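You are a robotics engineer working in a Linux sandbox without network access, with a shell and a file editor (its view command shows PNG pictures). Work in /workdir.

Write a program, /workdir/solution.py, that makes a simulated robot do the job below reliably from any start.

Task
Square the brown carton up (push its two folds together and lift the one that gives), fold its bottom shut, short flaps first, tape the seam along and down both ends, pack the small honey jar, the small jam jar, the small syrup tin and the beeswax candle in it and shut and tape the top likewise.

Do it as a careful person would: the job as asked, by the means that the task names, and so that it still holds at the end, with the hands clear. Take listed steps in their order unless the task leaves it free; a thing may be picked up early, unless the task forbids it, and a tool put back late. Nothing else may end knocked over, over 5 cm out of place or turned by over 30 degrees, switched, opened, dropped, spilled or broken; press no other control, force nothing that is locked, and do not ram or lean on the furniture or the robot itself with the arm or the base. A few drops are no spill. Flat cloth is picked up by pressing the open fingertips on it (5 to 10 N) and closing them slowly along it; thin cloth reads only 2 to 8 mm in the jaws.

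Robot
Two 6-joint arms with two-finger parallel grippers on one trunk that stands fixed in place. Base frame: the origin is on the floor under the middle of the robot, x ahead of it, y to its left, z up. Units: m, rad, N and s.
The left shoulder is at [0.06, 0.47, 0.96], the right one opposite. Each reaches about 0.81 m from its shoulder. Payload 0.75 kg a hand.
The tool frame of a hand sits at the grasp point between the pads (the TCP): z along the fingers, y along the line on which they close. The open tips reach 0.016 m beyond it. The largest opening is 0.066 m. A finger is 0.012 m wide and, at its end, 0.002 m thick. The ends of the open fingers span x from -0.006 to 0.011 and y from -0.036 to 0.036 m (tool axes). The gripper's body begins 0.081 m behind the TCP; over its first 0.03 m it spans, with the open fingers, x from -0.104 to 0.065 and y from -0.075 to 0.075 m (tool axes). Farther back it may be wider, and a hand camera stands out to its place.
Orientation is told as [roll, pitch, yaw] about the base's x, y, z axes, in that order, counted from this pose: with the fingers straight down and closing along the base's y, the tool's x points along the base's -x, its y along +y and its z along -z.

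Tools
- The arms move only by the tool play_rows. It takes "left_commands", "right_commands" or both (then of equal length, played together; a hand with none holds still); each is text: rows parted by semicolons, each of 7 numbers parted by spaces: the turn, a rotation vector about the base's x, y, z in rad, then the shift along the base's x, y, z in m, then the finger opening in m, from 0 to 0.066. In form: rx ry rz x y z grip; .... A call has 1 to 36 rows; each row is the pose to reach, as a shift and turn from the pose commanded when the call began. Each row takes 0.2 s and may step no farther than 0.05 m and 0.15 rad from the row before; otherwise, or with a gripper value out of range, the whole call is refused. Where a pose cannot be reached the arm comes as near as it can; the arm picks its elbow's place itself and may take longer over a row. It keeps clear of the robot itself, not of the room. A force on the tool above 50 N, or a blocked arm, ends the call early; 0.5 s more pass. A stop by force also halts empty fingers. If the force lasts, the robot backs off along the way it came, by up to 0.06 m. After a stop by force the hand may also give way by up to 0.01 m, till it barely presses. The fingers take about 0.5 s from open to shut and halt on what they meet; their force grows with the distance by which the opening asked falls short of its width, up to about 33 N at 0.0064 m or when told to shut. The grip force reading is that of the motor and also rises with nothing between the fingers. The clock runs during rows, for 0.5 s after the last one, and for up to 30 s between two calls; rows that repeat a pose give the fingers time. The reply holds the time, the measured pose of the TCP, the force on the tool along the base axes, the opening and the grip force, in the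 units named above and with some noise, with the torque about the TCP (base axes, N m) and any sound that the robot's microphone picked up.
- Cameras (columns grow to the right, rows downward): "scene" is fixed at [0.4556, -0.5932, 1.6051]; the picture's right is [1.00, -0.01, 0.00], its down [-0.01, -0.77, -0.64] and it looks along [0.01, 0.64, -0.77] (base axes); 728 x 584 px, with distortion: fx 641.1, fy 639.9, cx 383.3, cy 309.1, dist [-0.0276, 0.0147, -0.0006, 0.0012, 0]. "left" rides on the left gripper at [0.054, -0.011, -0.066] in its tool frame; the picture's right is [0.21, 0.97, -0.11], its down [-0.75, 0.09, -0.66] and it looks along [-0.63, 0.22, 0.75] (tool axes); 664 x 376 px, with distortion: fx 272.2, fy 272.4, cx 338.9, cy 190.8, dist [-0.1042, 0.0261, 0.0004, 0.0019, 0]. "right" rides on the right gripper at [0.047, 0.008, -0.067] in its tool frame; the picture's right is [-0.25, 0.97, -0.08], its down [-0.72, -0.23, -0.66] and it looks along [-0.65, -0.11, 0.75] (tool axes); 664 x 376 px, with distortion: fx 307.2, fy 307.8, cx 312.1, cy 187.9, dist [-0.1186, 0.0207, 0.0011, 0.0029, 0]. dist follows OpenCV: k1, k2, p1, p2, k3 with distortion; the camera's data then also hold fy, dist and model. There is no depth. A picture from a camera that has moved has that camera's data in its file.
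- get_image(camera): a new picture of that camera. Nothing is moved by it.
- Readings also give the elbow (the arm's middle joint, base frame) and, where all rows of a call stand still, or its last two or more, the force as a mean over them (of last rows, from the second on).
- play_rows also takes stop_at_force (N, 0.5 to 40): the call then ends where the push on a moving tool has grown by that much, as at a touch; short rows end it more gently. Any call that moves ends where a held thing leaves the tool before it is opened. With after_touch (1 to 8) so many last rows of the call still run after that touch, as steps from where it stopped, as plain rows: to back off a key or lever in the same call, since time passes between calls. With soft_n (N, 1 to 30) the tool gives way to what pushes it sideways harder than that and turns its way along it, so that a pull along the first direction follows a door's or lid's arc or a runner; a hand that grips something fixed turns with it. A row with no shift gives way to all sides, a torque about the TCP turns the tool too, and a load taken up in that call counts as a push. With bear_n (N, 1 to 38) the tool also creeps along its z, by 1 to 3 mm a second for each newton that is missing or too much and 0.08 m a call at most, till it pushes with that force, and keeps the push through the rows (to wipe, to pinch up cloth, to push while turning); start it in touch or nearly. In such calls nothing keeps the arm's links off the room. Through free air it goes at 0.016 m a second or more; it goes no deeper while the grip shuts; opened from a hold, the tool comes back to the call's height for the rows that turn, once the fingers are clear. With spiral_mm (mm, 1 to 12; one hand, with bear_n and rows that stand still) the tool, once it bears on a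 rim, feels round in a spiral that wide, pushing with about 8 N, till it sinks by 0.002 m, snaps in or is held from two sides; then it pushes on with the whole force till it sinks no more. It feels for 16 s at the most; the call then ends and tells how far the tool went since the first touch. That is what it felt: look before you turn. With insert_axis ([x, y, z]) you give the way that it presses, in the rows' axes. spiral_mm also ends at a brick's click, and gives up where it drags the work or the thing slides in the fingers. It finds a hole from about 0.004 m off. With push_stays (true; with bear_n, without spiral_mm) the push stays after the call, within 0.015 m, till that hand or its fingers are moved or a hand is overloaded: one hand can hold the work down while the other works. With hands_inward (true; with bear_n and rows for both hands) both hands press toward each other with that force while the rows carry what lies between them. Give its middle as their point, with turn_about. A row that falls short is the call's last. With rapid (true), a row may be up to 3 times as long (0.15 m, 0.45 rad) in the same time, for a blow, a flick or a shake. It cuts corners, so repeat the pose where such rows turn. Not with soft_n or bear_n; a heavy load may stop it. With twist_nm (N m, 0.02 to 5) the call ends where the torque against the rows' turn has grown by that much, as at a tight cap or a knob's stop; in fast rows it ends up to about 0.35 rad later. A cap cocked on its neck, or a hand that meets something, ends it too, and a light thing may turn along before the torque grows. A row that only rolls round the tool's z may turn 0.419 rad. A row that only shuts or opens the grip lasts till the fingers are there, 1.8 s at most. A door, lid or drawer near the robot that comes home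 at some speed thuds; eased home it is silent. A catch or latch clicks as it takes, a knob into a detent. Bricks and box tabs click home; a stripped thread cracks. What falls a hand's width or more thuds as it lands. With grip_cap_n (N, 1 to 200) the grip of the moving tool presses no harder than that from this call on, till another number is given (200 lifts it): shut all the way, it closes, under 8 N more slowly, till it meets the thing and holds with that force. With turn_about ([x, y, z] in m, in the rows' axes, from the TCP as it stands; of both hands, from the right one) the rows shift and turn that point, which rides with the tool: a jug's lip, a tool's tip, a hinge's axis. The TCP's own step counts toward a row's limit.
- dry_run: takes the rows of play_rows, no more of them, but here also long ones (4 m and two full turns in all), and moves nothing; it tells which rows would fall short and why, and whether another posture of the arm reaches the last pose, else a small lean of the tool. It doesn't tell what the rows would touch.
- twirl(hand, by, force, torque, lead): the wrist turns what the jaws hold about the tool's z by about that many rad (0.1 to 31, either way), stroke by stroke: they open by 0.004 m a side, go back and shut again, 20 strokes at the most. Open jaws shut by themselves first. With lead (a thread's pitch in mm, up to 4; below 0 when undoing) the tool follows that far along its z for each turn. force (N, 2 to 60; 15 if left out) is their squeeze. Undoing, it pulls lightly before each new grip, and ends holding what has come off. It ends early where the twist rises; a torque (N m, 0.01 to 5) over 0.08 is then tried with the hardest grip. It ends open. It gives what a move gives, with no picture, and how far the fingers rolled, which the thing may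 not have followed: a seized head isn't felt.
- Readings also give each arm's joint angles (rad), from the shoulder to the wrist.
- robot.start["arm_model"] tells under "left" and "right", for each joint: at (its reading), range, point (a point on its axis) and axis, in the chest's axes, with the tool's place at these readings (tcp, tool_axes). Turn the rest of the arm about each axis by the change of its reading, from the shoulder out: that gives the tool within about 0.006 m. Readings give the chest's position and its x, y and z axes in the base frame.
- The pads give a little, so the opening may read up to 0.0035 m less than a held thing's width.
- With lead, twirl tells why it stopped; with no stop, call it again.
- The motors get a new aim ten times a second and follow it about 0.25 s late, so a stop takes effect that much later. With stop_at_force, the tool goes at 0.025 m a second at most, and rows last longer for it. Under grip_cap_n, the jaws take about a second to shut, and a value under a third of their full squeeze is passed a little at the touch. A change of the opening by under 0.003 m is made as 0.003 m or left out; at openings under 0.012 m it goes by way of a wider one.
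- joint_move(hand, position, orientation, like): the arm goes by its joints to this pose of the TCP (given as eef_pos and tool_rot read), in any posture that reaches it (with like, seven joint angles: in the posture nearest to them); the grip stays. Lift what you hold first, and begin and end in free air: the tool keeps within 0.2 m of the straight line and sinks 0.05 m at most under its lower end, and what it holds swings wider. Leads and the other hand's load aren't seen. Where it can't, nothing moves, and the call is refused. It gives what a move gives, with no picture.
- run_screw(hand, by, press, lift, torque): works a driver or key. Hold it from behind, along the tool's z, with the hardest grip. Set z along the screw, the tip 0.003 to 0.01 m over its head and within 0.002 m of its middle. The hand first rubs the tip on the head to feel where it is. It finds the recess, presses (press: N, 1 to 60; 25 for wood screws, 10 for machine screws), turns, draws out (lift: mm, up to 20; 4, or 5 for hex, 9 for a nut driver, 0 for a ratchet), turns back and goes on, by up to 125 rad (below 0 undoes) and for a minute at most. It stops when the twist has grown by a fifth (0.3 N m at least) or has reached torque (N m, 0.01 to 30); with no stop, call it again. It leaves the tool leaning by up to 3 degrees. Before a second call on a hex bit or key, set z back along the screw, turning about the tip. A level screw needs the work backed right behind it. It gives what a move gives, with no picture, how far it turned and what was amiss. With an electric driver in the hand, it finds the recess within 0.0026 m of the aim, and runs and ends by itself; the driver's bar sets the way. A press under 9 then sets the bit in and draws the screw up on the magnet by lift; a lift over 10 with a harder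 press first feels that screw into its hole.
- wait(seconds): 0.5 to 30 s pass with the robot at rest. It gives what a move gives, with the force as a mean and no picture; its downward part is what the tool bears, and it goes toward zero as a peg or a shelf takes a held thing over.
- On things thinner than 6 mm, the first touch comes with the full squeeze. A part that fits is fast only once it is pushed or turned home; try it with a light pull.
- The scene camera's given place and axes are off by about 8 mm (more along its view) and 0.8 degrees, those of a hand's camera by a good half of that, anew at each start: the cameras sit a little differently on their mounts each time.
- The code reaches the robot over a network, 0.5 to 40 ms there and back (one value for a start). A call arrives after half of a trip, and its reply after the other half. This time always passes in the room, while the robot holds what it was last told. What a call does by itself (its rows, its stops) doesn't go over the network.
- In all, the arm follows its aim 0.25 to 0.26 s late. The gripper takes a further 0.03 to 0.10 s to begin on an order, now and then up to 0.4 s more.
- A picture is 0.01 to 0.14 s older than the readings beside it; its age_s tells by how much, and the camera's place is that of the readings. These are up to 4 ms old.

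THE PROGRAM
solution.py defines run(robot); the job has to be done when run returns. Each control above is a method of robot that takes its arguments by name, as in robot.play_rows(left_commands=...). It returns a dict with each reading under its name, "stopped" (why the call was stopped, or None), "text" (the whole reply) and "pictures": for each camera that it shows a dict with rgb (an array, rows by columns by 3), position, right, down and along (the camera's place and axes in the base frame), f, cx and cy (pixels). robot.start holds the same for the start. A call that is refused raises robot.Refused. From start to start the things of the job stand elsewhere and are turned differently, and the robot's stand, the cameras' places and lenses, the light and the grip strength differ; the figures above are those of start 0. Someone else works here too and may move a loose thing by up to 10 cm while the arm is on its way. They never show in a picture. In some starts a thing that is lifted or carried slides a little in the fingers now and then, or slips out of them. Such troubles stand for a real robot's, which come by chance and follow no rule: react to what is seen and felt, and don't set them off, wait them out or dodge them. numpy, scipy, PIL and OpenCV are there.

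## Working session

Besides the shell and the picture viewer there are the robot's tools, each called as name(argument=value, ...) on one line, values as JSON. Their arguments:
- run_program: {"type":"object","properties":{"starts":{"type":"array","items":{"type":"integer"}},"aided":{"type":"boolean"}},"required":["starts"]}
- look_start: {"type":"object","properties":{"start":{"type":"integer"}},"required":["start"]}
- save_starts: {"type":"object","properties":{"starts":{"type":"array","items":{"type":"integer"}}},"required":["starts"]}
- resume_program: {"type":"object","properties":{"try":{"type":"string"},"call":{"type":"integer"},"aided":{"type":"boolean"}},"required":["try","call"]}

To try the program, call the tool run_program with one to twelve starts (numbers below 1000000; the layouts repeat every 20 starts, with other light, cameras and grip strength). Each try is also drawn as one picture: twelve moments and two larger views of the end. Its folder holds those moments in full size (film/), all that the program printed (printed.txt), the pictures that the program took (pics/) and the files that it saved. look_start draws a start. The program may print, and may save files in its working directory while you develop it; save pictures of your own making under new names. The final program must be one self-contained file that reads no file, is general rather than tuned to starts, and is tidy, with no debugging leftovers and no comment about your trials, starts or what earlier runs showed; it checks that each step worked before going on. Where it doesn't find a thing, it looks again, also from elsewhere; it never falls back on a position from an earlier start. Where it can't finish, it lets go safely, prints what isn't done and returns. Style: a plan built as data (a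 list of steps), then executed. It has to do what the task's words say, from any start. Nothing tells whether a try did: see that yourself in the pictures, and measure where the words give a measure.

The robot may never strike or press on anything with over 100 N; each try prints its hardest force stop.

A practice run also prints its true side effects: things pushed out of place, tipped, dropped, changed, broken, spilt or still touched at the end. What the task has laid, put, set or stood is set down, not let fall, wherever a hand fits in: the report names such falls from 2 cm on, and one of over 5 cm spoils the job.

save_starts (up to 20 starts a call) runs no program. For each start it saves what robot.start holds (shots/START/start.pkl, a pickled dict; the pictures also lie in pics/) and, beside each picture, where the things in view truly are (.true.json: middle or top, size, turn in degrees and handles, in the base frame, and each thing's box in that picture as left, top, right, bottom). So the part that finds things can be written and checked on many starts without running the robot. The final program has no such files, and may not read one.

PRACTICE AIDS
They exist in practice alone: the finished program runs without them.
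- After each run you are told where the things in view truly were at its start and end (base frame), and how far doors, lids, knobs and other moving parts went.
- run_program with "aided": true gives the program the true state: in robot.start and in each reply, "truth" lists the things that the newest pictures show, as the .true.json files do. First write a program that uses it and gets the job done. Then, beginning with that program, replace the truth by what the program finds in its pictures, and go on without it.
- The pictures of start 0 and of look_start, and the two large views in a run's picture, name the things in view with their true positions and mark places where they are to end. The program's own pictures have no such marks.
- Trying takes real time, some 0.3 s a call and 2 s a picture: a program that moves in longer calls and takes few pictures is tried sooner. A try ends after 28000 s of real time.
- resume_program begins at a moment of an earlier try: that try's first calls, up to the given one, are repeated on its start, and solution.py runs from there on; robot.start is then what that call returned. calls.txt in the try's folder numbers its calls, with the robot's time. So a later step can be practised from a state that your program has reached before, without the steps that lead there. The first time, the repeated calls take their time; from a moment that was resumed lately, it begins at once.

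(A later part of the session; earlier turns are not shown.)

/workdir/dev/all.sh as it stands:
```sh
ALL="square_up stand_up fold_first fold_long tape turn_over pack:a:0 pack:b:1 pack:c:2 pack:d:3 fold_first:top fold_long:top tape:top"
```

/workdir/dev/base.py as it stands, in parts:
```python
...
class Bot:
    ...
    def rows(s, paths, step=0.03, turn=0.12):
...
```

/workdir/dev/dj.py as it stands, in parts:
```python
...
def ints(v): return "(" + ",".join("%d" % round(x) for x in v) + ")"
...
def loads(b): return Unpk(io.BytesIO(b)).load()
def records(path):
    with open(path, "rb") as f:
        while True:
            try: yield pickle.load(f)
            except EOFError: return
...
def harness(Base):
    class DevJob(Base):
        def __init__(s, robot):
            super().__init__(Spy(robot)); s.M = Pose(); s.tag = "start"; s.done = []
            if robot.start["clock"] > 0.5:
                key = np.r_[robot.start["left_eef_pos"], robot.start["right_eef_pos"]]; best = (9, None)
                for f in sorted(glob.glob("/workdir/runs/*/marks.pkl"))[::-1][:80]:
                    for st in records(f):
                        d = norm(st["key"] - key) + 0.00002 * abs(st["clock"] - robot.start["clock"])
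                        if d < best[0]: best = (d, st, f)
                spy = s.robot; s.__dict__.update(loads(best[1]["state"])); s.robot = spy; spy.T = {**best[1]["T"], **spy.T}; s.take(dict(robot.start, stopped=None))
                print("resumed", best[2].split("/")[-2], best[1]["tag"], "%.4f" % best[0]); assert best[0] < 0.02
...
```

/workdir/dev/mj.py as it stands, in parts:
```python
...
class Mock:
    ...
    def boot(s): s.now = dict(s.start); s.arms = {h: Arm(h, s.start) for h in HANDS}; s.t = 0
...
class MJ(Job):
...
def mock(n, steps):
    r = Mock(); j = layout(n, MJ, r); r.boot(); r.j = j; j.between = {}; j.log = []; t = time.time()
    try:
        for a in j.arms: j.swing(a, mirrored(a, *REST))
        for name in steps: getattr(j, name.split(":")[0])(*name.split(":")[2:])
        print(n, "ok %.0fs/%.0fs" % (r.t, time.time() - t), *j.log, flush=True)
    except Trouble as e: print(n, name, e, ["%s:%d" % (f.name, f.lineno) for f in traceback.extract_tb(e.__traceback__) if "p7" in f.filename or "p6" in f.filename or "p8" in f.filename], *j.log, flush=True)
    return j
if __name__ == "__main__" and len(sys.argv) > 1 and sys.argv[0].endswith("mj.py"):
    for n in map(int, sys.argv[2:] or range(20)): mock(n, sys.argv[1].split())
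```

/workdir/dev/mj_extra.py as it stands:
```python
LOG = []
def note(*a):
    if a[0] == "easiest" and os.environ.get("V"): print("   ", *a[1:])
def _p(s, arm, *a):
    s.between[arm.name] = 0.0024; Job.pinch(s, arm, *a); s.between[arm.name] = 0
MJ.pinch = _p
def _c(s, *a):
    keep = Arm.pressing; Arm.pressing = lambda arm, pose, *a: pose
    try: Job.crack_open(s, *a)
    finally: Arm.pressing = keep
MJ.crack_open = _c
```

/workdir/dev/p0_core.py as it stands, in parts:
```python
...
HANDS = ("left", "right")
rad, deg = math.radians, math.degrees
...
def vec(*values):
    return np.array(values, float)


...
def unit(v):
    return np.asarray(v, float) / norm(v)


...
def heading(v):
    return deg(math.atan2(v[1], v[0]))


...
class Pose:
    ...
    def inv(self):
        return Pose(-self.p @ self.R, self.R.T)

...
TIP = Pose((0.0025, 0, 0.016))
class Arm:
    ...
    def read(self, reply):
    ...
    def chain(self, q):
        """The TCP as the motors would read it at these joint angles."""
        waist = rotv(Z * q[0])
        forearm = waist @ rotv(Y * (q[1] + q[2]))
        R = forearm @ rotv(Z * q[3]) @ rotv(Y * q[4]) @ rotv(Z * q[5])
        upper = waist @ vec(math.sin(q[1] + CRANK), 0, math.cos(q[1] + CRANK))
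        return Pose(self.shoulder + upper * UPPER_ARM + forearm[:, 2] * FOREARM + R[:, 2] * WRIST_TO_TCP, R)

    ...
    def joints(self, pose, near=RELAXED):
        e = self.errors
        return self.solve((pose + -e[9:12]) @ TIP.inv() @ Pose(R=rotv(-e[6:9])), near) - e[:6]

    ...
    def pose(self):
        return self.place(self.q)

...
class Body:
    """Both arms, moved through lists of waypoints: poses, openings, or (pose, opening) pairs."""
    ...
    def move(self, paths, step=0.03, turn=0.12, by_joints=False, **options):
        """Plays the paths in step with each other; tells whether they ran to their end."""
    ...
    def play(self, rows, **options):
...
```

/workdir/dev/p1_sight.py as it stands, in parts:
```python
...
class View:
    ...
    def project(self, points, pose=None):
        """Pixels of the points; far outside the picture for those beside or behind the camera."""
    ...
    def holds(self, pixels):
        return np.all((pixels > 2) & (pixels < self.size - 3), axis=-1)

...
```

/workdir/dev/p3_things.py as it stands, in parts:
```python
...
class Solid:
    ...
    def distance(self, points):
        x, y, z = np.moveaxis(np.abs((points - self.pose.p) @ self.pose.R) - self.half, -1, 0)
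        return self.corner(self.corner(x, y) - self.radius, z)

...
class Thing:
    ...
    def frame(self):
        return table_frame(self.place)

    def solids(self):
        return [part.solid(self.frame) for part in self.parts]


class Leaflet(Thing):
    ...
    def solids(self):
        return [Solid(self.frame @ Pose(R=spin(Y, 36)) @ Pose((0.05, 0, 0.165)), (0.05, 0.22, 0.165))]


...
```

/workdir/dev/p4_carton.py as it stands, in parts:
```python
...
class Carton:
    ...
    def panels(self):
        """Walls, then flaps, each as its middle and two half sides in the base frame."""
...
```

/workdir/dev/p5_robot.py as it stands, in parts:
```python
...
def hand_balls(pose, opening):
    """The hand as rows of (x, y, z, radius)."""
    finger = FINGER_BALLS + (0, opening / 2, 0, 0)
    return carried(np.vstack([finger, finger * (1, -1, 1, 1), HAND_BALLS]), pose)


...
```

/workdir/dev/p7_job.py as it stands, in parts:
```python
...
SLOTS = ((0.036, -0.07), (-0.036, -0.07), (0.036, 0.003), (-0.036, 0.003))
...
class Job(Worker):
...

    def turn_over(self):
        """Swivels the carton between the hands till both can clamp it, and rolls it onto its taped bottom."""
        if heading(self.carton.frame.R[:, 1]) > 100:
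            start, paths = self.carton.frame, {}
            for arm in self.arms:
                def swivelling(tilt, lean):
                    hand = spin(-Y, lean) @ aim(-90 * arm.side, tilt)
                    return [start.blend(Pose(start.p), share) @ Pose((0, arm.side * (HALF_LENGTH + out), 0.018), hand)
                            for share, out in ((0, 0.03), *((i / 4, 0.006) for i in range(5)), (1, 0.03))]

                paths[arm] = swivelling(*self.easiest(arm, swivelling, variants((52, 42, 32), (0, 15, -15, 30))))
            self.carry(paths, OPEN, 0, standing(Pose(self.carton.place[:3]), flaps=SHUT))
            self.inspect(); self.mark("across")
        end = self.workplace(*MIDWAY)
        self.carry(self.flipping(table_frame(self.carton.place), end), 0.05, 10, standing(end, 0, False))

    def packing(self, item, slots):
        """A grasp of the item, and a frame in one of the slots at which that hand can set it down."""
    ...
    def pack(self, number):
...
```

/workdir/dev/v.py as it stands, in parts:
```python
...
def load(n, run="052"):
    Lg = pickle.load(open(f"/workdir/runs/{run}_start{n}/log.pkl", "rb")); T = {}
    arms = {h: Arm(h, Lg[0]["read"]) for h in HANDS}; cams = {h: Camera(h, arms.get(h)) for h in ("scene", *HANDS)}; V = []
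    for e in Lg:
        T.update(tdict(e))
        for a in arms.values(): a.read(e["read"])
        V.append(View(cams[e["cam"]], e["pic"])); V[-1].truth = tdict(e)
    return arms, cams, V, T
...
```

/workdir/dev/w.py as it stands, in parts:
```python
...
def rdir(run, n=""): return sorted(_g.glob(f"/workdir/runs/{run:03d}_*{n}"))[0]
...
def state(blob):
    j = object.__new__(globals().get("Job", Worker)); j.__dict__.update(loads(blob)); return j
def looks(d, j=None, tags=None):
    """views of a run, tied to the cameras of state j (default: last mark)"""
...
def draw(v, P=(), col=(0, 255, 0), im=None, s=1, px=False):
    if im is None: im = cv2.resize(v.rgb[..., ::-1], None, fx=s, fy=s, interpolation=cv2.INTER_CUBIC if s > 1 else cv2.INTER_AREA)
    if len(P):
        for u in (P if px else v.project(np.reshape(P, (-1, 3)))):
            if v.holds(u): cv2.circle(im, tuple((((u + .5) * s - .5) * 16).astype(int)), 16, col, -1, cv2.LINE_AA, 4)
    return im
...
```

View /workdir/my/a.png

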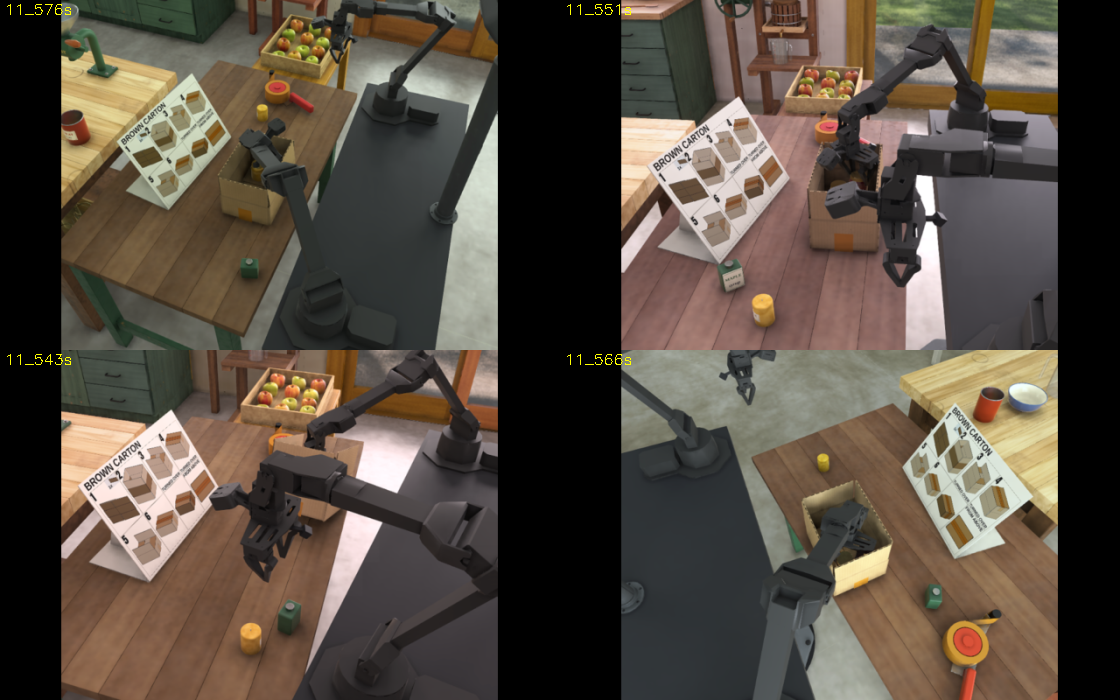

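```bash
cd /workdir/dev; tail -3 ../runs/093_start213/calls.txt | cut -c1-300; cat > t1.py <<'E'
exec(open("w.py").read())
def note(*a): pass
for s, off in ((213, (16, 17, 51)), (218, (9, 9, 30)), (206, (6, 10, 31)), (201, (9, -5, 66))):
    R = list(records(rdir(93, s) + "/looks.pkl")); j = state(R[-1]["state"]); it = j.items[1]
    arm, grip, w, floor, place = j.packing(it, SLOTS[:2]); P = floor @ place @ grip + vec(*off) / 1000
    L = floor.inv() @ P; print(s, arm.name, "tilt %.0f az %.0f" % (deg(math.acos(-L.R[2, 2])), heading(L.R[:, 2])), "toolx", L.R[:, 0].round(2), "tip", ints(L.p * 1000))
    for k in (6, 7):
        m, a, b = j.carton.panels()[k]; print("  edge", k, [ints(P.inv() @ (m + b + a * t) * 1000) for t in np.linspace(-1, 1, 7)])
    B = hand_balls(P, w); print("  near", ints(j.carton.solids()[6].distance(B[:, :3]) * 1000 - B[:, 3] * 1000))
    for x in (-0.036, -0.026, -0.016, -0.006, 0.036, 0.046, 0.054):
        out = []
        def note(*a): out.append(a[2:4])
        for y in (-0.07, 0.003):
            j.packed = {}
            try: j.packing(it, [(x, y)])
            except Trouble: out.append(None)
        if s in (213, 201): print("  ", x, out)
E
python3 t1.py
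```

```text
272 547.8 s play_rows
273 548.8 s play_rows
274 550.6 s play_rows
213 right tilt 15 az -135 toolx [-0.68 -0.68  0.26] tip (-25,-58,88)
  edge 6 ['(-52,167,-112)', '(-26,139,-104)', '(1,111,-97)', '(28,84,-90)', '(55,56,-83)', '(82,28,-76)', '(109,0,-68)']
  edge 7 ['(108,-5,-65)', '(89,-24,-70)', '(69,-43,-75)', '(50,-63,-80)', '(31,-82,-85)', '(12,-101,-90)', '(-7,-120,-95)']
  near (38,33,31,28,75,74,76,76,102,75,40,20,115,103,25,56,87,116)
   -0.036 [('0.004', 'right'), ('0.009', 'right')]
   -0.026 [('0.002', 'right'), ('0.013', 'right')]
   -0.016 [('0.006', 'right'), ('0.015', 'right')]
   -0.006 [('0.005', 'right'), ('0.011', 'right')]
   0.036 [('0.011', 'right'), ('0.009', 'right')]
   0.046 [('0.006', 'right'), ('-0.000', 'right')]
   0.054 [('0.001', 'right'), ('-0.005', 'right')]
218 right tilt 15 az -135 toolx [-0.68 -0.68  0.26] tip (-32,-66,67)
  edge 6 ['(-55,167,-134)', '(-28,139,-127)', '(-1,112,-120)', '(25,84,-112)', '(52,56,-105)', '(79,28,-98)', '(106,0,-91)']
  edge 7 ['(104,-5,-87)', '(85,-24,-93)', '(65,-43,-98)', '(45,-62,-103)', '(26,-81,-108)', '(6,-99,-114)', '(-13,-118,-119)']
  near (38,27,24,22,71,68,69,70,96,69,33,14,108,94,19,44,69,96)
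206 right tilt 15 az -135 toolx [-0.68 -0.68  0.26] tip (-35,-65,68)
  edge 6 ['(-58,164,-134)', '(-31,136,-127)', '(-4,108,-119)', '(22,80,-112)', '(49,53,-105)', '(76,25,-98)', '(103,-3,-91)']
  edge 7 ['(102,-8,-87)', '(83,-27,-92)', '(63,-45,-97)', '(44,-64,-103)', '(24,-83,-108)', '(5,-102,-113)', '(-15,-121,-118)']
  near (35,24,21,18,68,65,66,66,92,65,29,10,104,89,15,40,66,94)
201 left tilt 30 az -120 toolx [ 0.43  0.75 -0.5 ] tip (-30,-80,103)
  edge 6 ['(82,-147,-139)', '(53,-127,-122)', '(23,-107,-105)', '(-6,-88,-88)', '(-36,-68,-71)', '(-65,-48,-54)', '(-95,-29,-37)']
  edge 7 ['(-94,-24,-33)', '(-81,0,-40)', '(-69,23,-48)', '(-56,47,-55)', '(-43,70,-62)', '(-31,94,-70)', '(-18,117,-77)']
  near (74,75,79,81,29,25,24,22,14,38,81,113,62,77,79,60,90,117)
   -0.036 [('0.011', 'left'), ('0.009', 'left')]
   -0.026 [('0.011', 'left'), ('0.017', 'left')]
   -0.016 [('0.010', 'left'), ('0.012', 'left')]
   -0.006 [('0.006', 'left'), ('0.011', 'left')]
   0.036 [('0.009', 'left'), ('0.009', 'left')]
   0.046 [('0.003', 'left'), ('-0.000', 'left')]
   0.054 [('0.001', 'left'), ('-0.005', 'left')]
```

```bash
cd /workdir/dev; python3 - <<'E'
import cv2,glob,numpy as np
ims=[cv2.imread(f'/workdir/runs/093_start{s}/film.png')[600:] for s in (213,206)]
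cv2.imwrite('/workdir/my/a.png',np.vstack(ims))
E
```

```text
(no output)
```

View /workdir/my/a.png

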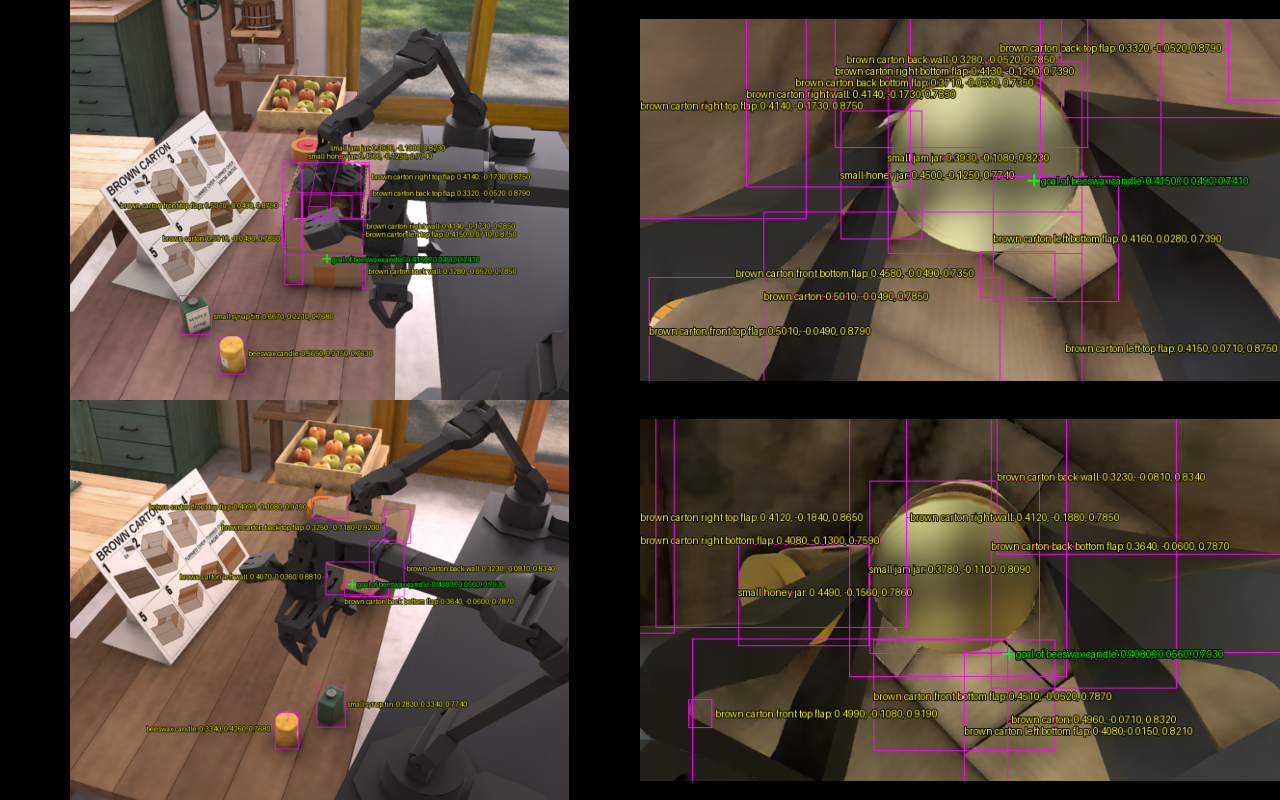

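```bash
cd /workdir/dev; cat > t1.py <<'E'
exec(open("w.py").read())
ims = []
for s in (213, 218, 206, 201, 200, 212):
    j, V = looks(rdir(93, s))
    print(s, [(c, ints(TIP.inv() @ next(v for v in V if v.camera.name == c).mount.p * 1000)) for c in HANDS])
    if s > 212:
        S = [v for v in V if v.camera.name == "scene"]
        S = sorted(S, key=lambda v: abs(unit(v.then.right.pose.p - v.pose.p) @ v.then.right.pose.R[:, 0]) + (not v.holds(v.project(v.then.right.pose @ vec(0, 0, -.1)))))[:3]
        for v in S:
            P = j.right.place(v.then.right.q); im = draw(v, s=4)
            for b in hand_balls(P, v.then.right.width):
                cv2.circle(im, tuple(((v.project(b[:3]) + .5) * 4).astype(int)), int(4 * b[3] * v.focus[0] / (v.pose.inv() @ b[:3])[2]), (0, 255, 0), 1)
            u = (v.project(P @ vec(0, 0, -.1)) * 4).astype(int); im = cv2.getRectSubPix(im, (1000, 1000), tuple(map(float, u))); ims.append(cv2.resize((255 * (im / 255) ** .6).astype(np.uint8), (420, 420), interpolation=cv2.INTER_AREA))
cv2.imwrite("../my/a.png", np.vstack([np.hstack(ims[:3]), np.hstack(ims[3:6])]) if len(ims) > 5 else np.hstack(ims))
E
python3 t1.py
```

```text
213 [('left', '(53,-9,-81)'), ('right', '(48,10,-83)')]
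218 [('left', '(49,-14,-83)'), ('right', '(49,8,-83)')]
206 [('left', '(49,-13,-81)'), ('right', '(43,9,-80)')]
201 [('left', '(47,-18,-82)'), ('right', '(49,12,-81)')]
200 [('left', '(46,-9,-84)'), ('right', '(51,12,-81)')]
212 [('left', '(48,-8,-82)'), ('right', '(51,9,-80)')]
```

View /workdir/my/a.png

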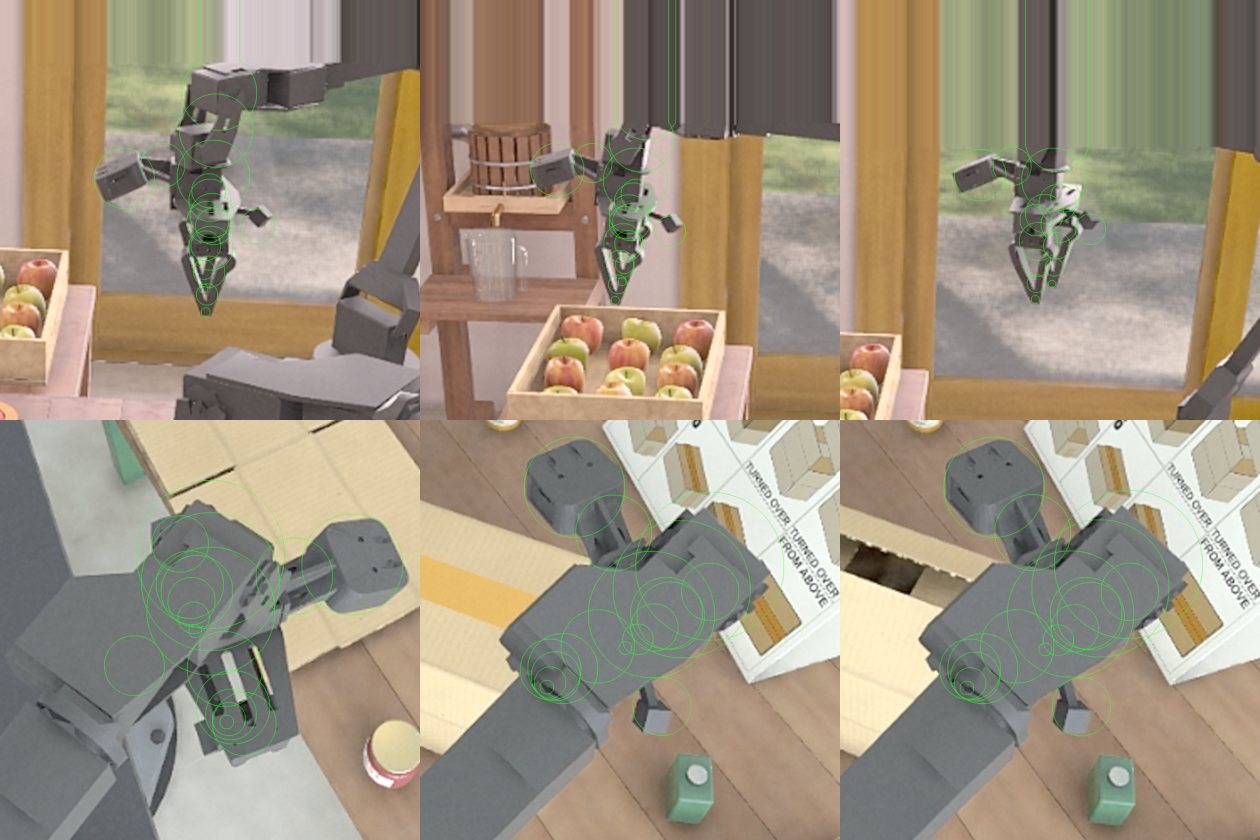

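```bash
cd /workdir/dev; python3 - <<'E'
import cv2,glob,numpy as np
ims=[cv2.imread(f'/workdir/runs/093_start{s}/film.png')[600:] for s in (212,)]
cv2.imwrite('/workdir/my/a.png',np.vstack(ims))
E
for s in 200 201 212; do sed -n '/MARK stand_up/,/MARK fold_first/p' ../runs/093_start$s/notes.txt | grep -v easiest | sed -e ":a;N;\$!ba;s/\n    (/ | (/g" | cut -c1-175; done; tail -4 ../runs/093_start212/calls.txt
```

```text
MARK stand_up call 111 t=179.9
guess (7,16,0) yaw0 sh-28/-16 fl(0,0,0,0)/(1,0,1,0) dz3
square L(34,126,111) e(0,1,-2) F(-11,10,-2) R(87,-41,111) e(0,-1,2) F(-15,-9,-2) lw=88 | (1,-2,0) yaw-1 sh0/-2
first L(41,100,105) e(11,9,5) F(-10,15,2) R(91,-41,111) e(6,-6,1) F(8,1,9) kt=3 lb=23 lw=92 | (-4,3,0) yaw-0 sh0/2
first L(31,78,65) e(9,-3,27) F(14,-10,18) R(89,-43,109) e(2,-3,0) F(-6,-4,2) fb=-2 ft=5 lb=71 lw=87 | (1,3,0) yaw-1 sh0/-3
first L(9,91,57) e(2,-16,49) F(-6,1,17) R(83,-39,109) e(-7,7,1) F(4,7,13) kb=-3 kt=-8 fb=-5 ft=12 lb=74 lw=86 | (9,1,0) yaw-2 sh0/-4
first L(9,94,56) e(-2,-21,55) F(3,-11,26) R(83,-39,109) e(-7,8,1) F(4,9,13) kb=-3 kt=-8 fb=-5 ft=12 lb=74 lw=86 | (9,1,0) yaw-2 sh0/-4
off L(28,87,91) e(0,2,-3) F(-1,0,-6) R(89,-41,109) e(2,-1,0) F(-10,-9,-1) ft=12 lb=43 lw=92 | (-1,9,0) yaw-2 sh0/3
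MARK fold_first call 121 t=196.0
MARK stand_up call 112 t=183.1
guess (7,14,0) yaw1 sh-28/-18 fl(0,0,0,0)/(1,0,0,0) dz1
square L(35,126,112) e(1,1,-1) F(-9,7,0) R(88,-40,110) e(0,0,1) F(-15,-11,-4) lb=2 lw=88 | (1,-2,0) yaw-0 sh0/-2
first L(39,98,103) e(8,8,2) F(-9,13,3) R(90,-42,110) e(5,-6,0) F(-4,-8,-1) lb=23 lw=91 | (-2,4,0) yaw-0 sh0/1
first L(21,78,48) e(0,-3,8) F(2,-1,8) R(90,-42,109) e(3,-2,0) F(-13,-11,-5) ft=3 lb=100 lw=89 | (-1,5,0) yaw-2 sh0/-1
first L(3,90,32) e(-3,-18,23) F(-6,-3,12) R(90,-42,109) e(-1,4,1) F(2,4,8) lb=128 lw=87 | (-1,2,0) yaw-1 sh0/-3
first L(1,94,26) e(-6,-20,23) F(-3,-10,15) R(90,-42,109) e(-1,5,1) F(2,6,7) kt=6 lb=133 lw=87 | (-4,-6,0) yaw3 sh0/-3
off L(30,86,91) e(2,1,-3) F(2,-3,-4) R(91,-42,109) e(3,-2,-1) F(-4,-6,6) kt=6 lb=97 lw=88 | (-4,-4,0) yaw3 sh0/-2
MARK fold_first call 122 t=199.1
MARK stand_up call 100 t=168.3
guess (3,9,0) yaw1 sh-22/-16 fl(0,0,0,0)/(0,0,0,0) dz0
square L(37,125,112) e(3,1,-1) F(-12,9,-1) R(88,-39,110) e(0,-1,0) F(-11,-6,-1) lb=2 lw=89 | (0,-1,0) yaw-1 sh0/-1
first L(39,96,104) e(8,6,4) F(-12,15,2) R(91,-40,110) e(5,-6,0) F(-12,-12,-2) lb=25 lw=91 | (-3,3,0) yaw-1 sh0/0
first L(22,79,49) e(0,-3,12) F(5,-4,6) R(90,-40,110) e(2,-1,1) F(1,-1,4) lb=97 lw=88 | (-2,0,0) yaw-1 sh0/-2
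first L(1,91,30) e(-8,-17,23) F(-10,2,8) R(89,-40,110) e(-2,6,2) F(-2,2,7) lb=127 lw=87 | (-2,-2,0) yaw-1 sh0/-2
first L(-1,99,16) e(-12,-17,16) F(-8,-3,9) R(86,-36,110) e(-4,10,2) F(-4,6,3) lb=141 lw=86 | (-1,-13,0) yaw2 sh0/-3
off L(29,86,92) e(0,0,-2) F(0,-1,-6) R(88,-36,110) e(0,3,1) F(3,2,4) lb=79 lw=88 | (-2,-6,0) yaw-0 sh0/-2
MARK fold_first call 110 t=184.3
247 506.9 s play_rows
248 507.8 s play_rows
249 510.8 s play_rows
250 512.2 s play_rows
```

View /workdir/my/a.png

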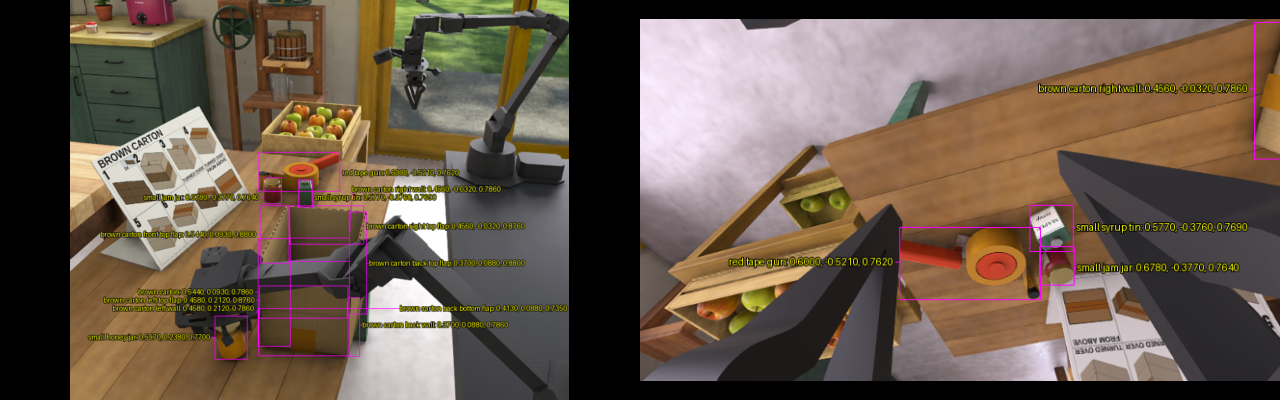

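```bash
cd /workdir/dev; cat > rp.py <<'E'
"""replay(run, start, tag): a mock job in the state of a mark"""
exec(open("/workdir/dev/mj.py").read().split("if __name__")[0])
def replay(run, start, tag):
    m = [m for m in records(rdir(run, start) + "/marks.pkl") if m["tag"] == tag][-1]
    j = object.__new__(MJ); j.__dict__.update(loads(m["state"])); r = Mock(); r.start = dict(m["reply"]); r.boot(); r.j = j; j.robot = r; j.reply = r.start; j.between = {}; j.log = []
    return j
E
cat > t1.py <<'E'
exec(open("rp.py").read())
j = replay(93, 212, "turn_over"); play = j.play
def p(rows, **k):
    L = j.left
    if L in j.held and L in rows and not j.packed:
        for q, g in rows[L][:8]: print(ints((L.place(q) @ j.held[L][1]).p * 1000), q.round(2), end="; ")
        print()
    return play(rows, **k)
j.play = p; print(j.level, j.table.frame.p if hasattr(j.table, "frame") else j.table.__dict__)
j.pack(0)
E
python3 t1.py 2>&1 | head -4
```

```text
0.7330490386698444 {'pose': <__main__.Pose object at 0x7f08328a9050>, 'half': array([0.295, 0.6  , 0.4  ]), 'radius': 0.0}
(617,227,743) [-0.29  0.92  1.07 -0.51  0.92  1.35]; (617,227,753) [-0.29  0.9   1.07 -0.51  0.93  1.34]; 
(614,229,778) [-0.28  0.85  1.09 -0.5   0.97  1.32]; (609,231,802) [-0.28  0.79  1.11 -0.49  1.    1.31]; (603,234,826) [-0.28  0.74  1.13 -0.48  1.03  1.29]; (596,237,850) [-0.27  0.68  1.15 -0.48  1.06  1.28]; (588,241,872) [-0.27  0.63  1.17 -0.47  1.09  1.26]; (579,245,895) [-0.27  0.57  1.19 -0.46  1.13  1.24]; (570,249,916) [-0.26  0.52  1.21 -0.46  1.16  1.23]; (559,254,937) [-0.26  0.46  1.23 -0.45  1.19  1.21]; 
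(491,20,930) [-0.83  0.61  0.99  0.07  0.98 -0.01]; (491,20,910) [-0.83  0.62  1.05  0.07  0.92 -0.02]; (491,20,890) [-0.83  0.63  1.1   0.07  0.86 -0.02]; (491,20,870) [-0.83  0.65  1.14  0.07  0.8  -0.02]; (491,20,850) [-0.83  0.67  1.17  0.08  0.75 -0.02]; (491,20,830) [-0.83  0.69  1.2   0.08  0.7  -0.02]; (491,20,830) [-0.83  0.69  1.2   0.08  0.7  -0.02]; 
```

```bash
cd /workdir/dev; cat > x1.py <<'E'
def run(robot):
    j = Body(robot); L = j.left
    def say(): print(L.q.round(3), (L.q - L.joints(L.sent @ TIP)).round(3)[1:3], ints(L.pose.p * 1000), L.force, (j.reply["stopped"] or "")[:60])
    say(); L.grip = 0.0; q = L.q.copy()
    for d in (0.02, 0.04, 0.07, 0.1, 0.14):
        j.move({L: [L.place(q - vec(0, d, 0, 0, 0, 0))] * 3}, by_joints=True); say()
    print([l for l in j.reply["text"].splitlines() if not l.startswith(("left_", "right_", "chest"))])
E
./mkx x1.py
```

```text
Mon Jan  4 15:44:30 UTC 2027
```

resume_program(try="093_start212", call=249)

```text
start 212: the program ran to its end; ended at 517 s after 5 calls; force stops 0; side effects: gift honey is still touched; picture: runs/094_start212/film.png
truly, at the start (base frame, m): brown carton middle [0.47, -0.013, 0.735], turned -87.0 degrees; small honey jar middle [0.598, 0.182, 0.767], turned -10.0 degrees; brown carton inside top [0.426, -0.016, 0.822], turned -87.0 degrees; small jam jar middle [0.678, -0.377, 0.764], turned 4.0 degrees; small syrup tin middle [0.472, -0.345, 0.769], turned -77.0 degrees; beeswax candle middle [0.684, 0.158, 0.763], turned -61.0 degrees; brown carton back bottom flap middle [0.387, -0.188, 0.745], turned to 0.0 degrees (shut 90.0, open 0.0); brown carton back wall middle [0.481, -0.183, 0.745], turned to 178.0 degrees (shut 90.0, open 0.0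); brown carton back top flap middle [0.574, -0.177, 0.745], turned to 0.0 degrees (shut 90.0, open 0.0); brown carton front bottom flap middle [0.377, -0.019, 0.735], turned to 0.0 degrees (shut 90.0, open 0.0); brown carton left bottom flap middle [0.378, 0.016, 0.742], turned to 0.0 degrees (shut 90.0, open 0.0); brown carton left wall middle [0.468, 0.022, 0.742], turned to 2.0 degrees (shut 90.0, open 0.0); brown carton front top flap middle [0.564, -0.007, 0.735], turned to 0.0 degrees (shut 90.0, open 0.0); red tape gun middle [0.601, -0.524, 0.762], turned 54.0 degrees; brown carton left top flap middle [0.558, 0.027, 0.742], turned to 0.0 degrees (shut 90.0, open 0.0)
truly, at the end (base frame, m): brown carton middle [0.544, 0.093, 0.786], turned -90.0 degrees; small honey jar middle [0.615, 0.23, 0.771], turned -10.0 degrees; small jam jar middle [0.678, -0.377, 0.764], turned 4.0 degrees; small syrup tin middle [0.577, -0.376, 0.769], turned -75.0 degrees; beeswax candle middle [0.684, 0.158, 0.763], turned -61.0 degrees; brown carton left wall middle [0.458, 0.212, 0.786], turned to 87.9 degrees (shut 90.0, open 0.0); brown carton front top flap middle [0.544, 0.093, 0.88], turned to 0.0 degrees (shut 90.0, open 0.0); brown carton left top flap middle [0.458, 0.212, 0.876], turned to -0.0 degrees (shut 90.0, open 0.0); brown carton back bottom flap middle [0.413, 0.088, 0.735], turned to 90.2 degrees (shut 90.0, open 0.0); brown carton back wall middle [0.37, 0.088, 0.786], turned to 92.1 degrees (shut 90.0, open 0.0); brown carton back top flap middle [0.37, 0.088, 0.88], turned to 0.4 degrees (shut 90.0, open 0.0); brown carton right wall middle [0.456, -0.032, 0.786], turned to 87.9 degrees (shut 90.0, open 0.0); brown carton right top flap middle [0.456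, -0.032, 0.876], turned to 0.0 degrees (shut 90.0, open 0.0); red tape gun middle [0.6, -0.521, 0.762], turned 54.0 degrees
truly, parts that move: brown carton back bottom flap turns from 90 (shut) to 0 (open) degrees: 0 at the start, -1.1 to 90.3 on the way, 90.2 at the end; brown carton back wall turns from 90 (shut) to 0 (open) degrees: 178 at the start, 84.1 to 178 on the way, 92.1 at the end; brown carton back top flap turns from 90 (shut) to 0 (open) degrees: 0 at the start, -0.7 to 1.7 on the way, 0.4 at the end; brown carton front bottom flap turns from 90 (shut) to 0 (open) degrees: 0 at the start, 0 to 90.3 on the way, 90.2 at the end; brown carton left bottom flap turns from 90 (shut) to 0 (open) degrees: 0 at the start, 0 to 140.9 on the way, 89.9 at the end; brown carton left wall turns from 90 (shut) to 0 (open) degrees: 2 at the start, 2 to 95.9 on the way, 87.9 at the end; brown carton front top flap turns from 90 (shut) to 0 (open) degrees: 0 at the start, -0.9 to 1.9 on the way, 0 at the end; brown carton left top flap turns from 90 (shut) to 0 (open) degrees: 0 at the start, 0 to 0 on the way, -0 at the end
[-0.287  0.93   1.063 -0.508  0.93   1.337] [0.023 0.007] (616,220,777) [  2.9  -1.2 -11.8] 
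[-0.287  0.929  1.052 -0.503  0.938  1.333] [ 0.063 -0.004] (618,220,781) [ 10.2  -2.8 -16.2] 
[-0.288  0.928  1.049 -0.501  0.938  1.332] [ 0.082 -0.007] (619,219,782) [ 16.1  -5.7 -19.3] 
[-0.287  0.929  1.039 -0.498  0.948  1.332] [0.024 0.008] (620,220,784) [ 4.5 -1.3 -3. ] stopped in row 3 (left hand): the arm was blocked; the comma
[-0.288  0.929  1.072 -0.503  0.924  1.338] [0.023 0.007] (615,221,774) [ 4.4 -0.6 -2.1] stopped in row 4 (left hand): the arm was blocked; the comma
[-0.287  0.928  1.072 -0.504  0.929  1.334] [0.023 0.007] (614,221,774) [ 4.  -1.3 -1.9] stopped in row 5 (left hand): the arm was blocked; the comma
['clock: 517.1', "left joints allow a turn about the tool's z of: [1.571, -4.363]", 'stops so far: 3', 'stopped in row 5 (left hand): the arm was blocked; the commanded pose is now the measured one']
```

```bash
cd /workdir/dev; cat > t2.py <<'E'
exec(open("rp.py").read())
def tau(a, q):
    P = a.chain(q); r = lambda p: (p - a.shoulder) @ vec(math.cos(q[0]), math.sin(q[0]), 0)
    return 6.05 * math.sin(q[1] + 0.165) + 3.43 * math.sin(q[1] + q[2]) + 0.74 * r(a.shoulder + P.R[:, 2]) + a.load[0] * r(P @ a.load[1])
ALL = open("all.sh").read().split('"')[1].split()
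for s in (212, 206, 218, 213):
    j = replay(93, s, "survey"); play = j.play; out = []
    def p(rows, **k):
        for a in rows:
            last = a.q_sent
            for q, g in rows[a]:
                if q[1] < last[1] - 0.003: best[a.name[0]] = max(best[a.name[0]], tau(a, last))
                last = q
        return play(rows, **k)
    j.play = p
    for name in ALL:
        best = dict(l=0, r=0); getattr(j, name.split(":")[0])(*name.split(":")[2:]); out.append("%s %.1f/%.1f" % (name[:7], best["l"], best["r"]))
    print(s, "; ".join(out))
E
python3 t2.py
cat > x1.py <<'E'
def run(robot):
    j = Body(robot); L = j.left
    def say(t): print(t, L.q.round(3)[1:3], ints(L.pose.p * 1000), ints(L.force), (j.reply["stopped"] or "")[:60])
    L.grip = 0.0; q = L.q.copy()
    def to(*es):
        j.play({L: [(np.r_[q[0], L.q[1] - 0.035, q[2] - e, q[3:]], 0.0) for e in es]}); say(es[:3])
    to(0.03, 0.06, 0.09, 0.12)
    for k in range(2): to(*(0.18, 0.12) * 3)
    for k in range(2): to(*(0.23, 0.12) * 3)
    to(0.12, 0.12); to(0.12, 0.12)
E
./mkx x1.py
```

```text
212 square_ 9.3/8.6; stand_u 5.8/7.3; fold_fi 8.9/7.9; fold_lo 8.3/8.8; tape 9.0/10.7; turn_ov 7.5/8.8; pack:a: 9.5/7.0; pack:b: 8.1/10.1; pack:c: 5.8/8.8; pack:d: 10.3/8.2; fold_fi 8.2/6.0; fold_lo 8.4/8.9; tape:to 9.0/10.7
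206 square_ 6.5/9.3; stand_u 5.3/8.1; fold_fi 7.6/8.0; fold_lo 7.7/7.9; tape 8.5/10.3; turn_ov 7.1/8.4; pack:a: 6.8/10.3; pack:b: 4.8/9.4; pack:c: 8.0/7.5; pack:d: 7.6/4.8; fold_fi 7.5/4.8; fold_lo 7.8/8.3; tape:to 8.6/10.6
218 square_ 6.6/8.7; stand_u 5.0/7.3; fold_fi 7.3/8.2; fold_lo 7.5/8.2; tape 8.5/10.3; turn_ov 7.1/8.4; pack:a: 9.1/6.4; pack:b: 8.1/8.1; pack:c: 4.8/8.3; pack:d: 8.7/7.1; fold_fi 8.0/4.8; fold_lo 7.8/8.3; tape:to 8.6/10.7
213 square_ 7.6/8.6; stand_u 7.1/6.7; fold_fi 7.3/8.1; fold_lo 7.5/8.2; tape 8.5/10.3; turn_ov 7.1/8.4; pack:a: 6.8/8.1; pack:b: 4.8/9.9; pack:c: 9.9/7.5; pack:d: 8.0/4.8; fold_fi 7.6/4.8; fold_lo 7.8/8.3; tape:to 8.6/10.6
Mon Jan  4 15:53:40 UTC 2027
```

resume_program(try="093_start212", call=249)

```text
start 212: the program ran to its end; ended at 523 s after 7 calls; force stops 0; side effects: gift honey is still touched; picture: runs/095_start212/film.png
truly, at the start (base frame, m): brown carton middle [0.47, -0.013, 0.735], turned -87.0 degrees; small honey jar middle [0.598, 0.182, 0.767], turned -10.0 degrees; brown carton inside top [0.426, -0.016, 0.822], turned -87.0 degrees; small jam jar middle [0.678, -0.377, 0.764], turned 4.0 degrees; small syrup tin middle [0.472, -0.345, 0.769], turned -77.0 degrees; beeswax candle middle [0.684, 0.158, 0.763], turned -61.0 degrees; brown carton back bottom flap middle [0.387, -0.188, 0.745], turned to 0.0 degrees (shut 90.0, open 0.0); brown carton back wall middle [0.481, -0.183, 0.745], turned to 178.0 degrees (shut 90.0, open 0.0); brown carton back top flap middle [0.574, -0.177, 0.745], turned to 0.0 degrees (shut 90.0, open 0.0); brown carton front bottom flap middle [0.377, -0.019, 0.735], turned to 0.0 degrees (shut 90.0, open 0.0); brown carton left bottom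 flap middle [0.378, 0.016, 0.742], turned to 0.0 degrees (shut 90.0, open 0.0); brown carton left wall middle [0.468, 0.022, 0.742], turned to 2.0 degrees (shut 90.0, open 0.0); brown carton front top flap middle [0.564, -0.007, 0.735], turned to 0.0 degrees (shut 90.0, open 0.0); red tape gun middle [0.601, -0.524, 0.762], turned 54.0 degrees; brown carton left top flap middle [0.558, 0.027, 0.742], turned to 0.0 degrees (shut 90.0, open 0.0)
truly, at the end (base frame, m): brown carton middle [0.544, 0.093, 0.786], turned -90.0 degrees; small honey jar middle [0.667, 0.213, 0.867], turned -10.0 degrees; small jam jar middle [0.678, -0.377, 0.764], turned 4.0 degrees; small syrup tin middle [0.577, -0.376, 0.769], turned -75.0 degrees; beeswax candle middle [0.684, 0.158, 0.763], turned -61.0 degrees; brown carton front top flap middle [0.544, 0.093, 0.88], turned to 0.0 degrees (shut 90.0, open 0.0); brown carton left top flap middle [0.458, 0.212, 0.876], turned to -0.0 degrees (shut 90.0, open 0.0); brown carton left wall middle [0.458, 0.212, 0.786], turned to 87.9 degrees (shut 90.0, open 0.0); brown carton front bottom flap middle [0.501, 0.093, 0.735], turned to 90.2 degrees (shut 90.0, open 0.0); brown carton left bottom flap middle [0.459, 0.169, 0.739], turned to 89.9 degrees (shut 90.0, open 0.0); brown carton back top flap middle [0.37, 0.088, 0.88], turned to 0.4 degrees (shut 90.0, open 0.0); brown carton back bottom flap middle [0.413, 0.088, 0.735], turned to 90.2 degrees (shut 90.0, open 0.0); brown carton right top flap middle [0.456, -0.032, 0.876], turned to 0.0 degrees (shut 90.0, open 0.0); brown carton right bottom flap middle [0.455, 0.012, 0.739], turned to 89.9 degrees (shut 90.0, open 0.0); brown carton back wall middle [0.37, 0.088, 0.786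], turned to 92.1 degrees (shut 90.0, open 0.0); brown carton right wall middle [0.456, -0.032, 0.786], turned to 87.9 degrees (shut 90.0, open 0.0)
truly, parts that move: brown carton back bottom flap turns from 90 (shut) to 0 (open) degrees: 0 at the start, 0 to 90.2 on the way, 90.2 at the end; brown carton back wall turns from 90 (shut) to 0 (open) degrees: 178 at the start, 92.1 to 178 on the way, 92.1 at the end; brown carton back top flap turns from 90 (shut) to 0 (open) degrees: 0 at the start, 0 to 0.4 on the way, 0.4 at the end; brown carton front bottom flap turns from 90 (shut) to 0 (open) degrees: 0 at the start, 0 to 90.2 on the way, 90.2 at the end; brown carton left bottom flap turns from 90 (shut) to 0 (open) degrees: 0 at the start, 0 to 89.9 on the way, 89.9 at the end; brown carton left wall turns from 90 (shut) to 0 (open) degrees: 2 at the start, 2 to 87.9 on the way, 87.9 at the end; brown carton front top flap turns from 90 (shut) to 0 (open) degrees: 0 at the start, 0 to 0 on the way, 0 at the end; brown carton left top flap turns from 90 (shut) to 0 (open) degrees: 0 at the start, 0 to 0 on the way, -0 at the end
(0.03, 0.06, 0.09) [0.925 0.886] (660,207,840) (8,-2,-13) 
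(0.18, 0.12, 0.18) [0.924 0.881] (661,207,842) (30,-8,-12) 
(0.18, 0.12, 0.18) [0.925 0.867] (663,207,846) (26,-7,-11) 
(0.23, 0.12, 0.23) [0.908 0.904] (659,208,844) (22,-6,-9) 
(0.23, 0.12, 0.23) [0.885 0.885] (663,205,866) (23,-7,-8) 
(0.12, 0.12) [0.883 0.871] (664,205,871) (6,-2,-12) 
(0.12, 0.12) [0.884 0.869] (664,204,872) (23,-7,-9)
```

```bash
cd /workdir/dev; cat > t3.py <<'E'
exec(open("w.py").read())
def tau(a, q):
    P = a.chain(q); r = lambda p: (p - a.shoulder) @ vec(math.cos(q[0]), math.sin(q[0]), 0)
    return 6.05 * math.sin(q[1] + 0.165) + 3.43 * math.sin(q[1] + q[2]) + 0.74 * r(a.shoulder + P.R[:, 2])
seen = {}
for f in sorted(glob.glob("/workdir/runs/*/looks.pkl")):
    s = f.split("start")[1].split("/")[0]
    if s in seen: continue
    try: S = [state(r["state"]) for r in records(f) if r["tag"] == "start"]
    except Exception as e: continue
    if len(S) < 20: continue
    out = []
    for h in HANDS:
        D = []
        for j in S:
            a = getattr(j, h); ax = vec(-math.sin(a.q[0]), math.cos(a.q[0]), 0)
            D.append((a.lead[1], tau(a, a.q), np.cross(a.reading.p - a.shoulder, a.force) @ ax))
        D = np.unique(np.round(D, 1), axis=0); up = D[(D[:, 0] < -.9)]; dn = D[D[:, 0] > .9]
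        out.append((up[:, 2].sum() / up[:, 1].sum(), dn[:, 2].sum() / dn[:, 1].sum()))
        if s == "212": print(h, np.polyfit(up[:, 1], up[:, 2], 1), np.polyfit(dn[:, 1], dn[:, 2], 1), up[:, 1].max())
    seen[s] = out
print("; ".join("%s %.2f %.2f" % (s, o[0][0], o[1][0]) for s, o in seen.items()))
E
python3 t3.py
```

```text
left [-0.017  0.144] [0.121 0.123] 6.4
right [-0.037  0.063] [0.074 0.451] 6.3
110 0.00 -0.00; 111 -0.00 -0.04; 112 0.02 -0.02; 113 -0.04 0.00; 115 -0.01 -0.05; 117 0.03 -0.06; 118 -0.02 -0.00; 119 0.03 -0.05; 1 0.05 0.02; 2 -0.06 -0.01; 7 0.02 -0.02; 4 0.06 -0.02; 5 -0.01 0.05; 8 -0.11 0.02; 24 0.03 -0.04; 28 -0.06 -0.04; 31 0.02 -0.08; 27 -0.01 -0.00; 120 -0.04 -0.01; 125 -0.04 0.02; 138 0.00 0.02; 200 -0.03 -0.06; 201 0.03 0.04; 206 -0.03 -0.02; 212 0.03 -0.02; 213 -0.05 -0.04; 218 0.02 0.01
```

```bash
cd /workdir/dev
cat > t2.py <<'E'
exec(open("rp.py").read())
def tau(a, q):
    P = a.chain(q); r = lambda p: (p - a.shoulder) @ vec(math.cos(q[0]), math.sin(q[0]), 0)
    return 6.05 * math.sin(q[1] + 0.165) + 3.43 * math.sin(q[1] + q[2]) + 0.74 * r(a.shoulder + P.R[:, 2]) + a.load[0] * r(P @ a.load[1])
ALL = open("all.sh").read().split('"')[1].split(); play = MJ.play; best = {}
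def p(j, rows, **k):
    f = [f for f in traceback.extract_stack() if "p7" in f.filename and f.name not in ("roll", "work", "run_wall")][-1]
    for a in rows:
        last, rising = a.q_sent, False
        for q, g in rows[a]:
            was, rising = rising, q[1] < last[1] - 0.003
            if rising and not was: B = best.setdefault("%s:%d%s" % (f.name, f.lineno, a.name[0]), {}); B[n] = max(B.get(n, 0), tau(a, last))
            last = q
    return play(j, rows, **k)
MJ.play = p
for n in range(20):
    with contextlib.redirect_stdout(io.StringIO()) as o: mock(n, ALL)
    if " ok " not in o.getvalue(): print(o.getvalue()[:200])
for k, B in best.items():
    v = sorted(B.values())
    if v[-1] > 9: print(k, len(v), "%.1f %.1f %.1f" % (v[len(v) // 2], v[len(v) * 4 // 5], v[-1]), end="; ")
E
python3 t2.py
```

```text
make_room:127l 19 7.9 8.9 9.7; square_up:111r 20 8.7 9.1 9.3; take_gun:300r 20 8.1 10.0 11.2; take_gun:302r 20 8.0 9.9 11.2; take_gun:303r 13 7.9 8.9 10.1; lay_tape:390r 20 10.0 10.0 10.7; lay_tape:391r 20 9.4 9.4 10.1; lay_tape:400r 20 10.4 10.5 10.6; lay_tape:401r 20 10.6 10.6 10.7; lay_tape:402l 20 8.6 8.6 9.0; return_gun:309r 20 9.2 9.2 9.4; pack:480l 20 8.8 9.4 10.0; pack:483l 20 8.7 9.3 10.0; pack:480r 20 8.4 9.9 10.3; pack:483r 20 8.4 9.8 10.2; pack:484r 19 9.2 9.3 9.3; drag:199r 20 8.5 8.5 9.0; pack:484l 13 9.0 9.0 9.1; pack:479l 1 10.3 10.3 10.3; lay_tape:398r 1 9.1 9.1 9.1; 
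```

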